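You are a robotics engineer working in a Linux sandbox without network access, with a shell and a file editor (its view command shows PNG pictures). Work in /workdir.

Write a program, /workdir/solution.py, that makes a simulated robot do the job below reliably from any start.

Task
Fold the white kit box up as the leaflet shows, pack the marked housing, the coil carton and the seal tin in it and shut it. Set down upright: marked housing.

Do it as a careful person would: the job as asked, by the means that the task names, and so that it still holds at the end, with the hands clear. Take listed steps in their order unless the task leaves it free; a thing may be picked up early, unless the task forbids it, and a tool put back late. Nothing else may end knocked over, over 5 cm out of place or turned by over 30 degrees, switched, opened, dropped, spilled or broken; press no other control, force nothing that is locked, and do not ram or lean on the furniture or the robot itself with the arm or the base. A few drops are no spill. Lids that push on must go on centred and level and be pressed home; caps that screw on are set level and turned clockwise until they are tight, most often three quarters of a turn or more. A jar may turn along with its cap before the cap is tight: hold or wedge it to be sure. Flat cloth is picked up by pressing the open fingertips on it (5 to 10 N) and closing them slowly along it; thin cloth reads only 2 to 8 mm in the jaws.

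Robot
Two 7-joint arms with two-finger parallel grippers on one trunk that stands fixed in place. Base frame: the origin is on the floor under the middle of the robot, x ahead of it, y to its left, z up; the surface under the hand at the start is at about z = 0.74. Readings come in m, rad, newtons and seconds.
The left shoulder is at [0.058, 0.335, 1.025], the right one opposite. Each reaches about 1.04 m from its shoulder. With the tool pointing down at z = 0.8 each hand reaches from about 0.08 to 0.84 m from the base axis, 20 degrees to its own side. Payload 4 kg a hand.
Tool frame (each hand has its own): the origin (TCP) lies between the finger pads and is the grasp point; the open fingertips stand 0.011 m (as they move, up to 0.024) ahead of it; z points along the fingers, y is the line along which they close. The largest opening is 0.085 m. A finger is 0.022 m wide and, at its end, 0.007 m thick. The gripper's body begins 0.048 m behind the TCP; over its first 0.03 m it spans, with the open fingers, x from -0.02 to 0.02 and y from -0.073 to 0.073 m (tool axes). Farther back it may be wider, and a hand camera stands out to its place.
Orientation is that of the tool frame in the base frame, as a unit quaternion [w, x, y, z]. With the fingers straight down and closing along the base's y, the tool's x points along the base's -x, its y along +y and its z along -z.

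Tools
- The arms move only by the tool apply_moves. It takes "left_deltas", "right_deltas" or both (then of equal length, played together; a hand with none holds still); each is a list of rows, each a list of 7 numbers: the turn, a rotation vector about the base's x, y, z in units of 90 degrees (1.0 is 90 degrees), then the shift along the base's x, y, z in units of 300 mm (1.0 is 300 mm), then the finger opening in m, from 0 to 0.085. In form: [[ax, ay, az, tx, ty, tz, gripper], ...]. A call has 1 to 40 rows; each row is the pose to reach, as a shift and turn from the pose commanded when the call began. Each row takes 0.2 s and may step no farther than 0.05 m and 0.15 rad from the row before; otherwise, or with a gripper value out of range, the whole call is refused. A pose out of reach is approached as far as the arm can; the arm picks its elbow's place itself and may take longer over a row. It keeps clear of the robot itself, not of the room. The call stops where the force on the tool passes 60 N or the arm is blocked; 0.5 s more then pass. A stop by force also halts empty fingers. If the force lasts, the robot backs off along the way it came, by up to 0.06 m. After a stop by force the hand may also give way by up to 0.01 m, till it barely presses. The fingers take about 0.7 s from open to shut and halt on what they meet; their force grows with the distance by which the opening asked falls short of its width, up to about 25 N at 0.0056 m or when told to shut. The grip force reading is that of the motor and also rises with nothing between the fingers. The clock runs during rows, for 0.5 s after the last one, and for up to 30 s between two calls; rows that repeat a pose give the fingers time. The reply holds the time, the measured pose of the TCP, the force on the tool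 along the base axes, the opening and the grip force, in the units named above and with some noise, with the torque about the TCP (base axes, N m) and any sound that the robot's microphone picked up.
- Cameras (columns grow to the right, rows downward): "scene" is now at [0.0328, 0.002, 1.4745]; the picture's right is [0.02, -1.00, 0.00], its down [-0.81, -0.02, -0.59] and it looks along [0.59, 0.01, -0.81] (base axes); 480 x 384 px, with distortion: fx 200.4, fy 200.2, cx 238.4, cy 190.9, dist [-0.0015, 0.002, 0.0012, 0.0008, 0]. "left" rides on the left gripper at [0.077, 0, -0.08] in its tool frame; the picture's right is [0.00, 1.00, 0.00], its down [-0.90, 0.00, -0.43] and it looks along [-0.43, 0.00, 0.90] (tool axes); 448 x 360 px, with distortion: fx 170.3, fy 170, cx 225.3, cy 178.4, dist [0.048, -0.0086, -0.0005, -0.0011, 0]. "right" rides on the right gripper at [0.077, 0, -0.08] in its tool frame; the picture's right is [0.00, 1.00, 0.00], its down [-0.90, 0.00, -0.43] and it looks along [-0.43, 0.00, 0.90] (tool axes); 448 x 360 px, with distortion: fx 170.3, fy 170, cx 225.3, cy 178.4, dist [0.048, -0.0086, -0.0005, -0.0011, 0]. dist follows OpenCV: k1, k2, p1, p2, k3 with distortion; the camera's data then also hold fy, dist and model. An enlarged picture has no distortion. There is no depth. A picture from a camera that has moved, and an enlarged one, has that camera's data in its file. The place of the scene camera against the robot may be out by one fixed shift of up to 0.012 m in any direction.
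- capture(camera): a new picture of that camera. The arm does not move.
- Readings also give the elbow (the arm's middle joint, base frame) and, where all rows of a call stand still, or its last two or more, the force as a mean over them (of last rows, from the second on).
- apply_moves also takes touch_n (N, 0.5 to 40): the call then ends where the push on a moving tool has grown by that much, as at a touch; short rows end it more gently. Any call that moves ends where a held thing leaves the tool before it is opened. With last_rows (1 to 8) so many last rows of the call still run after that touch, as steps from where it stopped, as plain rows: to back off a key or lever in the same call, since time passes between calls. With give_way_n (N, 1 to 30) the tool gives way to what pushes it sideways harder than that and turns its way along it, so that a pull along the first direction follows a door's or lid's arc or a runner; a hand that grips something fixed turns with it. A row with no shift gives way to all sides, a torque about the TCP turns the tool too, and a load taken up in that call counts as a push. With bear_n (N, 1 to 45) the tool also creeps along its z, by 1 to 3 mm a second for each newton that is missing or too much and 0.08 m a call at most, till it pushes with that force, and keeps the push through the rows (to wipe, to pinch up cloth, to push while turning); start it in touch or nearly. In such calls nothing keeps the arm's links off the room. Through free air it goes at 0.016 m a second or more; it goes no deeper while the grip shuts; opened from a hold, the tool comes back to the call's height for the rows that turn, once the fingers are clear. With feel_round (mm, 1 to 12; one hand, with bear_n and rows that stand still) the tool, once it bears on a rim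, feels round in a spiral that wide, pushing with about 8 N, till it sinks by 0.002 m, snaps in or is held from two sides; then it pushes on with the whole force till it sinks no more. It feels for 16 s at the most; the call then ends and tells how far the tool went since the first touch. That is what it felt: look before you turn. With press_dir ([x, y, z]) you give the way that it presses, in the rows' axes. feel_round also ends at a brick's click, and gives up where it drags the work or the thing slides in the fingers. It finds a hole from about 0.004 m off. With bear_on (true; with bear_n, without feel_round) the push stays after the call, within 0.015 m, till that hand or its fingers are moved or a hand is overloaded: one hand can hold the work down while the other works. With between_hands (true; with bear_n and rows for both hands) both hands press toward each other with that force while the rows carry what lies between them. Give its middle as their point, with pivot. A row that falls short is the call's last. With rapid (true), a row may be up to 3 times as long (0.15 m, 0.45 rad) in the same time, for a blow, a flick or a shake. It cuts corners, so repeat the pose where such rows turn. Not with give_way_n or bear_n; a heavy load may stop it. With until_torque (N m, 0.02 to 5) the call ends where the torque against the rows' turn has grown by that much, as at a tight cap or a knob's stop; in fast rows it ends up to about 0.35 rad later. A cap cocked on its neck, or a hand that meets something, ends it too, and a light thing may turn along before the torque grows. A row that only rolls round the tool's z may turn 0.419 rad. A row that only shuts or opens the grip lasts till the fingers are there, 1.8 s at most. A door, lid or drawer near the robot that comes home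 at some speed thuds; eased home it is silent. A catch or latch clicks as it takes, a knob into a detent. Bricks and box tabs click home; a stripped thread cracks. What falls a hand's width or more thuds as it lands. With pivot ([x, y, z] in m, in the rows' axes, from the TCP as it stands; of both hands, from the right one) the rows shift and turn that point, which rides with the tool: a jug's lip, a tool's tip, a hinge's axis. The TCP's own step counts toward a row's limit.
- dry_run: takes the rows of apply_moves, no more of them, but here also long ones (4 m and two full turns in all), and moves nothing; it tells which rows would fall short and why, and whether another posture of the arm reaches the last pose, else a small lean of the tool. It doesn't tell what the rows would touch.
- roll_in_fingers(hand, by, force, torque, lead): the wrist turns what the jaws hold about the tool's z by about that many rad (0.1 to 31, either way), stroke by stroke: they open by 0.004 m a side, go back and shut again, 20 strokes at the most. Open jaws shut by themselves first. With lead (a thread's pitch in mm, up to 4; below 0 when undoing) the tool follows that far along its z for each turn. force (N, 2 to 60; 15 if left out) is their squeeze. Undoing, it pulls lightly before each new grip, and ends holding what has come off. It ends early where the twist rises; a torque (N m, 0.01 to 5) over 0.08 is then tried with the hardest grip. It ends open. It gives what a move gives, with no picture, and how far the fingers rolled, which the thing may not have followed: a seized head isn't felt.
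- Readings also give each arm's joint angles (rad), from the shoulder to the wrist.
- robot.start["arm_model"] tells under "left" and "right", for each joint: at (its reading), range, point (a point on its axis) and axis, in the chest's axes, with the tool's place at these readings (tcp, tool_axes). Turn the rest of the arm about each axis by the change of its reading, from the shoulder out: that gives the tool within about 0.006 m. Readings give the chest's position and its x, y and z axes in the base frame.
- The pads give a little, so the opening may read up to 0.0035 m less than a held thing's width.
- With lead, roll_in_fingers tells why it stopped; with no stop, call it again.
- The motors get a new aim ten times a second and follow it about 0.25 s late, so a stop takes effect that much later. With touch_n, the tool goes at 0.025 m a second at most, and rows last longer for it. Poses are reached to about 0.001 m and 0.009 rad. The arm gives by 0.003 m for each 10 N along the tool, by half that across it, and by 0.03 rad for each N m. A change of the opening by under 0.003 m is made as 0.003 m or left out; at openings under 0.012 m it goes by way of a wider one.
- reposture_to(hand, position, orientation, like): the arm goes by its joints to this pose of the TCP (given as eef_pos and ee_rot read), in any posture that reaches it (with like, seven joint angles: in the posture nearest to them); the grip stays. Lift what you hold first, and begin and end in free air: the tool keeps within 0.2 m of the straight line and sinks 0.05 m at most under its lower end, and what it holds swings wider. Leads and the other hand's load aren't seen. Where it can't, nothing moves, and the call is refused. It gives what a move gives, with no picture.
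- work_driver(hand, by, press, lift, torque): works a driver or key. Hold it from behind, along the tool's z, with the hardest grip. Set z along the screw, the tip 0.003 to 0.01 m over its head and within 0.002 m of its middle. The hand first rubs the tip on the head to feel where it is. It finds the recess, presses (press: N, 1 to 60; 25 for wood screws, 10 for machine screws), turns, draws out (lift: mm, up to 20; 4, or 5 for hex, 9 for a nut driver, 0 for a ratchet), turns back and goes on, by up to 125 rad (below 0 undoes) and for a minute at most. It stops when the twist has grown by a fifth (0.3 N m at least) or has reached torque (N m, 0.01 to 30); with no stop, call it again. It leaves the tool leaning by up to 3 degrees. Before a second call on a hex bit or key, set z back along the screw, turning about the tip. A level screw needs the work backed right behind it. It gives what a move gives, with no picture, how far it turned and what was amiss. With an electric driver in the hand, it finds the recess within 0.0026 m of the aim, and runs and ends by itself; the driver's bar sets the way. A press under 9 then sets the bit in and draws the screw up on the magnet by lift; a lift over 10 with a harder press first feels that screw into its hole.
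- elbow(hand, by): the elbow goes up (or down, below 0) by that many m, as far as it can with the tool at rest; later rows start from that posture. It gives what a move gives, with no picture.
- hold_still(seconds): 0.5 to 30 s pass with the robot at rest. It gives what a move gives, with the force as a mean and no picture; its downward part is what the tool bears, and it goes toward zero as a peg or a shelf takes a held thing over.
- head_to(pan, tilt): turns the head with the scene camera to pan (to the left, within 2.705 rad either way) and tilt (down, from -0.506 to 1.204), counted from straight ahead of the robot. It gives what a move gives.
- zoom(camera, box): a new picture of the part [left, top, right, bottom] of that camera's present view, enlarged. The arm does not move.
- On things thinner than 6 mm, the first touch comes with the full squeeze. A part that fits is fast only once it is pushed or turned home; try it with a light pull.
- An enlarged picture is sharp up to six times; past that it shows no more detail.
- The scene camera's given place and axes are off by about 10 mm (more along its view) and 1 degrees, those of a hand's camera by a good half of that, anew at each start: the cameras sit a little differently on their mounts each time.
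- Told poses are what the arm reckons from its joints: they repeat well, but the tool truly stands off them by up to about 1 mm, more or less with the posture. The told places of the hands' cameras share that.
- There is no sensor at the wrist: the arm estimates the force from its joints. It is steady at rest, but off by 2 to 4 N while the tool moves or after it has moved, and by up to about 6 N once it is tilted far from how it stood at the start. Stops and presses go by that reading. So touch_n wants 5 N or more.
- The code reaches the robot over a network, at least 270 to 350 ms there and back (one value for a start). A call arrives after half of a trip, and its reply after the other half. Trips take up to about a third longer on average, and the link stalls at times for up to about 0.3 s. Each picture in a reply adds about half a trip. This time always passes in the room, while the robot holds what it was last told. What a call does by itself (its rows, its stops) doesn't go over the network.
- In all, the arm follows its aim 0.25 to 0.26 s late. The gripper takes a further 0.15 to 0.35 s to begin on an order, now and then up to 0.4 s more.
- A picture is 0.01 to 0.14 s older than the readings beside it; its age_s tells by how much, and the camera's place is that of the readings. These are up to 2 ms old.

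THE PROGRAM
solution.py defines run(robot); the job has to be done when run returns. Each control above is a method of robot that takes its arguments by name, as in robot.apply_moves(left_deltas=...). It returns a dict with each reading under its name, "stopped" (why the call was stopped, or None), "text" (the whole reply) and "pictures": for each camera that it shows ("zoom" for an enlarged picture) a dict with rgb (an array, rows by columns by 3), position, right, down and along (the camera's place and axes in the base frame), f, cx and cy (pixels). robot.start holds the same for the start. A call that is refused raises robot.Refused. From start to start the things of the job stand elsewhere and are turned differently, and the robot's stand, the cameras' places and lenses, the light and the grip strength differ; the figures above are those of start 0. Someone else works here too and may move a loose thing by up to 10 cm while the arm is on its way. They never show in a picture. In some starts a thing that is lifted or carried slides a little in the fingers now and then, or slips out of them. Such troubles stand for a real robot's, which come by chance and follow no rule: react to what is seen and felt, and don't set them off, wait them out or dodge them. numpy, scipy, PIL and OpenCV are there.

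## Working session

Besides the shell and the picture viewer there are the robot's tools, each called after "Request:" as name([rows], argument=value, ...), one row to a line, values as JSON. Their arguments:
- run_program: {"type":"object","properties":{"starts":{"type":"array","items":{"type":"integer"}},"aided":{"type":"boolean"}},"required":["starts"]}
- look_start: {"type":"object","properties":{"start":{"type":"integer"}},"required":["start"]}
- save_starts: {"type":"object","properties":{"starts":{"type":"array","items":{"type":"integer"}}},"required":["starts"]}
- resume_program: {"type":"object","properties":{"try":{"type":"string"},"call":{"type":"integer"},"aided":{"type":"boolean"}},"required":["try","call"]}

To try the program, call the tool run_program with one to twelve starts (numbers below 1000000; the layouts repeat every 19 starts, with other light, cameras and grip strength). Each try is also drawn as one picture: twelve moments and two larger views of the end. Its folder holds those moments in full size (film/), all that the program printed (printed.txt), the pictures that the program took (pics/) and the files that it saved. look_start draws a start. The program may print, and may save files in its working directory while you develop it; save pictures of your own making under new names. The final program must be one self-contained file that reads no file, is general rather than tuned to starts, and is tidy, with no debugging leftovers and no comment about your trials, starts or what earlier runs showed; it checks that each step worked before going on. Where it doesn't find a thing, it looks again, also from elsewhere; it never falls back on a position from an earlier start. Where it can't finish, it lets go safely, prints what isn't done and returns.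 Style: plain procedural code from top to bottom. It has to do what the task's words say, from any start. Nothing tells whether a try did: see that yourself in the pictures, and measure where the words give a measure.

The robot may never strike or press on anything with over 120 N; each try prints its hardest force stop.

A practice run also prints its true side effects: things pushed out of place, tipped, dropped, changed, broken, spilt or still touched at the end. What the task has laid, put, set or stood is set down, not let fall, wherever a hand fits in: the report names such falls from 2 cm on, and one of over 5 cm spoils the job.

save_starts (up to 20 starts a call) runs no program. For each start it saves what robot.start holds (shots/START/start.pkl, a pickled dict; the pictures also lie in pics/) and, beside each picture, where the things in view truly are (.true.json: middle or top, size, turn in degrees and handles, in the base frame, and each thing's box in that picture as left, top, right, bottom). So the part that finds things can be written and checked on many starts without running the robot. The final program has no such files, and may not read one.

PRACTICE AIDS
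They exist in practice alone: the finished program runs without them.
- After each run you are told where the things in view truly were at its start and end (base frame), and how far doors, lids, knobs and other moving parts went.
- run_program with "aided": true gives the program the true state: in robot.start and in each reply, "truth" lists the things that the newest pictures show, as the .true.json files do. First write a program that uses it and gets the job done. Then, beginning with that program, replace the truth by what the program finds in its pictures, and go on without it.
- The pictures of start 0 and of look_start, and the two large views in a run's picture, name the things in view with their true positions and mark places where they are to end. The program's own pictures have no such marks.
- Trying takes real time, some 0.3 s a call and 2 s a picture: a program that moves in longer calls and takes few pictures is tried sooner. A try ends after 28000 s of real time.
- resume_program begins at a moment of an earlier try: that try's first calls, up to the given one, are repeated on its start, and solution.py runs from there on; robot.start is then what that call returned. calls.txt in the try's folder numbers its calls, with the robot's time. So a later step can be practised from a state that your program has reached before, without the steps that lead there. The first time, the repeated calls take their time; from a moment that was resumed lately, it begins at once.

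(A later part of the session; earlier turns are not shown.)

```bash
cd /workdir && cat dev/p5_pack.py
```

```text
# ---------------------------------------------------------------- packing

# The ways to grip each item, the best first: its width between the fingers, and the line they close along in its own axes.
GRIPS = {'marked housing': [(28, (0, 1, 0)), (60, (1, 0, 0)), (32, (0, 0, 1))],
         'coil carton': [(50, (1, 0, 0)), (36, (0, 1, 0)), (30, (0, 0, 1))],
         'seal tin': [(48, (*cs(angle), 0)) for angle in (90, 45, 0, 135)] + [(21, (0, 0, 1))]}
GRIP_HEIGHT = {'marked housing': 7, 'coil carton': 11, 'seal tin': 7}  # of the fingertips
# Each item's place in the box, and the hand's yaws that suit there.
SPOTS = {'marked housing': (-6, 3, [-90]), 'coil carton': (-46, 4, [0, -180]), 'seal tin': (40, 4, [0])}
CARRY = 52  # a carried item's height over the table: just clear of the walls
TIPPING_YAW = -70  # at which the hand can lean far over to stand an item up


def heading(way):
    return np.degrees(np.arctan2(way[1], way[0]))


def azimuth(at):
    return heading(vec(*at[:2]) - SHOULDER['right'][:2])


def easy_yaw(at, yaw):
    """Of a yaw and its opposite, the one that the right wrist can take over a place."""
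    most = azimuth(at) - 10
    return most - (most - yaw) % 180


def over(at, yaw, height, gap, lean=0):
    """The right hand's pose over a place, leaning back as far as its reach asks."""
    stretch = (np.linalg.norm(vec(*at[:2]) - SHOULDER['right'][:2]) - 700) / 5
    turn = down(yaw, stretch, azimuth(at) + 180) if stretch > lean else down(yaw, lean, yaw + 180)
    return base_pose((*at[:2], S['table'] + height), turn, gap)


def hover(at, yaw, height):
    """Takes the open right hand over a place, turning it the way round that its wrist can take."""
    lifted, goal = raised('right', height), over(at, yaw, height, 85)
    turn = yaw + 90 - heading(lifted[1].apply([0, 1, 0]))
    move(right=[lifted, ((lifted[0] + goal[0]) / 2, about_z(turn / 2) * lifted[1], 85), goal])


def find_item(name):
    """Roughly where an item stands: seen by the head, or else by the right hand from over the table."""
    for _ in range(2):
        at = spot(table_view(), name)
        if at is not None:
            return at
        park()
    for station in ((330, -130), (560, -130), S['place'][:2]):
        hover(station, azimuth(station) - 40, 160)
        at = spot(take('right', (0, 0, 448, 360), False), name)
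        if at is not None:
            return at
    raise Snag('the %s is not to be seen' % name)


def hand_view():
    return take('right', (56, 45, 392, 315), False)


def is_level(turn):
    return turn.apply([0, 0, 1])[2] > cs(12)[0]


def sight(name, at, yaw, floor, upset):
    """An item's middle and turn, measured from above. Where it may have tumbled or glare hides it, the hand looks from several sides."""
    views, lie = [], None
    for aside_by in (0, 60, 120, 170):
        hover(at, easy_yaw(at, yaw - aside_by), 90 if upset else 75)
        views.append(hand_view())
        lie = lie or fit_standing(views[-1], name, floor, upset); item_log('sight', name, lie)
        if lie and (name == 'seal tin' or not upset):
            break
        seen = spot(views[-1], name)
        at = at if seen is None else seen
    else:
        lie = fit_tumbled(views, name, at) or lie; item_log('tumbled', name, lie)
    if not lie:
        raise Snag('the %s is not to be seen whole' % name)
    return (lie[0], about_z(azimuth(lie[0]) - 12)) if name == 'seal tin' and is_level(lie[1]) else lie


def in_box(at):
    x, y, _ = to_box((*at[:2], 0))
    return abs(x) < 80 and abs(y) < 57


def obstacles(view, name):
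    """Circles (x, y, radius) that cover the other items, the box's raised panels and what the fingers have come down on."""
    others = {other: spot(view, other) for other in ITEMS if other != name}
    rims = np.concatenate([np.linspace(under, np.roll(under, -1, 0), 12).reshape(-1, 3) for under, _ in folded(S['folds']).values()])
    return ([(*at, ITEMS[other][0] / 2) for other, at in others.items() if at is not None]
            + [(x, y, 6) for x, y, _ in to_base(rims)[rims[:, 2] > 8]] + S['felt'])


def finger_places(middle, width, line):
    return middle[:2] + np.outer((-1, 1), cs(heading(line))) * (width / 2 + 12)


def best_grip(name, middle, turn, circles):
    """The first grip whose line lies level and that leaves room for both fingers, or else the one that comes nearest to it."""
    def merit(grip):
        fingers = finger_places(middle, *grip)
        room = min([13] + [np.linalg.norm(fingers - (x, y), axis=1).min() - radius for x, y, radius in circles])
        return room - 60 * max(0, abs(grip[1][2]) - 0.2)

    return max(((width, turn.apply(line)) for width, line in GRIPS[name]), key=merit)


def check_grip():
    if not -6 < measured('right')[2] - S['held']['width'] < 3:
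        raise Snag('the %s is not in the fingers' % S['held']['name'])


def holding(at, turn, height):
    """The right hand's pose that holds the item over a place, with its lowest point so high."""
    points = turn.apply(S['held']['shape'])
    point = vec(*at[:2], S['table'] + height) - (*points.mean(0)[:2], points[:, 2].min())
    return base_pose(point, turn, S['held']['width'] - 12)


def draw_out(name, at, top):
    """Draws an item out of a corner of the box, by the shut fingertips on its top, while the left hand holds the lid down."""
    yaw = azimuth(at) - 12
    park()
    press('left', 0, 158, down(0, 35, 90))
    hover(at, yaw, 90)
    move(right=[over(at, yaw, top + 12, 0)] * 5)
    move(right=over(at, yaw, top - 20, 0), touch=6); item_log('on top', name)
    x, y, _ = vec(*SPOTS[name][:2], 0) - to_box(at)
    move(step=5, right=[shifted('right', (0, 0, -3)), shifted('right', (x, y, -3))]); item_log('drawn', name)


def pick_up(name, view):
    """Takes an item with the right hand and lifts it. From here until it is set down well, it counts as upset."""
    upset = name in S['upset']
    S['upset'].add(name)
    circles, middle = obstacles(view, name), spot(view, name)
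    middle = find_item(name) if middle is None else middle
    floor, play = (CARD, 10) if in_box(middle) else (0, 18)
    yaw = azimuth(middle) - 12
    for _ in range(4):
        before, seen_from = middle, yaw
        middle, turn = sight(name, middle, yaw, floor, upset)
        width, line = best_grip(name, middle, turn, circles)
        yaw = easy_yaw(middle, heading(line) - 90)
        if upset or np.linalg.norm(middle[:2] - before[:2]) < 6 and abs(yaw - seen_from) < 10:
            break
    # The hand can lean far only with its camera on top, so a tumbled item's top should point to the camera's side.
    x, y, z = down(yaw).inv().apply(turn.apply([0, 0, 1]))
    slant = heading((abs(y) - z, x))
    if slant < -25 and yaw > -85:
        yaw, slant = yaw - 180, -slant
    points = turn.apply(shape_of(name))
    depth = -points[:, 2].min()
    height = max(floor, middle[2] - depth - S['table']) + max(GRIP_HEIGHT[name], depth - 10)
    log('  plan', width, 'yaw %.0f slant %.0f height %.0f' % (yaw, slant, height))

    def at(z, gap):
        return over(middle, yaw, height + z, gap, 10 * (name == 'seal tin' and is_level(turn)))

    hover(middle, yaw, max(75, height + 60))
    move(right=[at(57, width + play)] + [at(44, width + play)] * 2)
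    if move(right=at(0, width + play), touch=9):
        S['felt'] += [(x, y, 0) for x, y in finger_places(middle, width, line)]
        if in_box(middle):
            draw_out(name, middle, middle[2] + depth - S['table'])
        raise Snag('the fingers come down on something')
    move(right=[at(0, width - 12)] * 6); item_log('grip', name)
    S['held'] = {'name': name, 'width': width, 'yaw': yaw, 'level': is_level(turn), 'slant': slant, 'from': (middle, S['right'][1]),
                 'shape': S['right'][1].inv().apply(points + (0, 0, depth - max(GRIP_HEIGHT[name], depth - 10)))}
    check_grip()
    move(step=15, right=holding(middle, S['right'][1], CARRY)); item_log('lift', name)
    check_grip()


def set_down(at, turn):
    """Carries the held item to a place, lowers it until it stands and lets go."""
    name = S['held']['name']
    move(step=25, right=holding(at, turn, CARRY)); item_log('carried', name)
    check_grip()
    touched = move(right=holding(at, turn, -15), touch=6); item_log('down', name)
    check_grip()
    if not touched or S['right'][0][2] - holding(at, turn, 0)[0][2] > 17:
        raise Snag('the %s does not come to stand' % name)
    move(right=[(*S['right'][:2], S['held']['width'] + 6)] * 5)
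    S['held'] = None
    move(step=15, right=raised('right', 75)); item_log('released', name)


def free_place(view, near, back):
    """A place on the table that is free in a view and out of the work's way, for a hand whose body leans a given way."""
    hue = from_above(view, cv2.GaussianBlur(view['image'], (0, 0), 1)) / view['wood']
    bare = (hue.max(2) < 1.17 * hue.min(2)) & (hue[..., 1] < 1.5) & (from_above(view, view['clear']) > 0.5)
    to_work = np.min([np.linalg.norm(GRID - point[:2], axis=2) for point in to_base(working_room())], 0)
    room = np.minimum(distances(~bare), to_work)
    room = np.minimum(room, room_at(room, GRID + 110 * back))
    reach = np.linalg.norm(GRID + WRIST * back - SHOULDER['right'][:2], axis=2)
    cost = np.linalg.norm(GRID - near, axis=2) + 20 * np.maximum(0, 70 - room) + 20 * np.maximum(0, np.abs(reach - 480) - 180)
    return GRID[np.unravel_index(cost.argmin(), cost.shape)]


def put_aside(view):
    """Sets the held item down in the open. A tumbled one is turned toward upright, so that it settles on its next face."""
    held = S['held']
    lean = 0 if held['level'] else np.clip(held['slant'], -25, 55)
    free = free_place(view, tips('right')[:2], cs(lean)[1] * vec(*cs(TIPPING_YAW))); log('  clearing', held['name'], free, lean)
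    if held['level']:
        set_down(free, about_z(min(0, azimuth(free) - 10 - held['yaw'])) * S['right'][1])
        S['upset'].remove(held['name'])
    else:
        move(right=holding(held['from'][0], about_z((TIPPING_YAW - held['yaw']) / 2) * S['right'][1], CARRY))
        set_down(free, down(TIPPING_YAW, lean, TIPPING_YAW))
    park()


def clear_room():
    """Moves items that lie where the fingers will work."""
    for name, size in ITEMS.items():
        view = table_view()
        at = spot(view, name)
        if at is not None and np.linalg.norm(to_base(working_room())[:, :2] - at, axis=1).min() < size[0] / 2:
            park()
            view = table_view()
            pick_up(name, view)
            put_aside(view)


def upright(view):
    """Does the housing show its yellow cap on its top?"""
    body = cv2.morphologyEx(item_colour(view, 'marked housing'), cv2.MORPH_OPEN, np.ones((5, 5)))
    if not body.any():
        return False
    body = cv2.fillConvexPoly(body, cv2.convexHull(cv2.findNonZero(body)), 1); log('  cap', (cap_colour(view) * body).sum() / body.sum())
    return (cap_colour(view) * body).sum() > 0.05 * body.sum()


def pack(name):
    """Puts an item in its place in the box. One that has tumbled, or can only be taken the wrong way round, is first put aside."""
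    x, y, yaws = SPOTS[name]
    for _ in range(6):
        view = table_view()
        pick_up(name, view)
        if S['held']['level'] and S['held']['width'] == GRIPS[name][0][0]:
            break
        put_aside(view)
    else:
        raise Snag('the %s cannot be gripped the right way' % name)
    yaw = S['held']['yaw']
    turn = about_z(min(yaws, key=lambda goal: abs(goal - yaw)) - yaw) * S['right'][1]
    move(step=25, right=holding(to_base((x, y, 0)), about_z(S['place'][2]) * turn, CARRY))
    check_grip()
    look()
    set_down(to_base((x, y, 0)), about_z(S['place'][2]) * turn)
    if name == 'marked housing' and not upright(hand_view()):
        raise Snag('the housing does not stand upright')
    park()
    look()
    at = find_item(name); log('  packed', to_box((*at, 0))[:2])
    if not in_box(at):
        raise Snag('the %s is not in the box' % name)
```

```bash
cd /workdir && python3 - <<'E'
import glob,cv2,numpy as np,os
def sheet(run,lo,hi,out):
    fs=[f for f in sorted(glob.glob(f'runs/{run}/pics/*_zoom.png')) if lo<=int(os.path.basename(f)[:3])<=hi]
    ims=[]
    for f in fs:
        im=cv2.resize(cv2.imread(f),(320,256)); cv2.putText(im,os.path.basename(f)[:3],(4,18),0,0.6,(0,255,255),2); ims.append(im)
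    while len(ims)%4: ims.append(np.zeros_like(ims[0]))
    cv2.imwrite(out,np.vstack([np.hstack(ims[i:i+4]) for i in range(0,len(ims),4)])); print(len(fs))
sheet('071_start111',255,330,'/tmp/a111.png'); sheet('071_start113',252,330,'/tmp/a113.png')
E
ls runs/071_start111/pics | tail -50 | grep png | tr '\n' ' '
```

```text
19
12
240_zoom.png 241_zoom.png 242_zoom.png 244_zoom.png 251_zoom.png 258_zoom.png 259_zoom.png 260_zoom.png 262_zoom.png 264_zoom.png 275_zoom.png 276_zoom.png 277_zoom.png 279_zoom.png 287_zoom.png 288_zoom.png 289_zoom.png 291_zoom.png 298_zoom.png 305_zoom.png 306_zoom.png 309_zoom.png 313_zoom.png 325_zoom.png 345_zoom.png 
```

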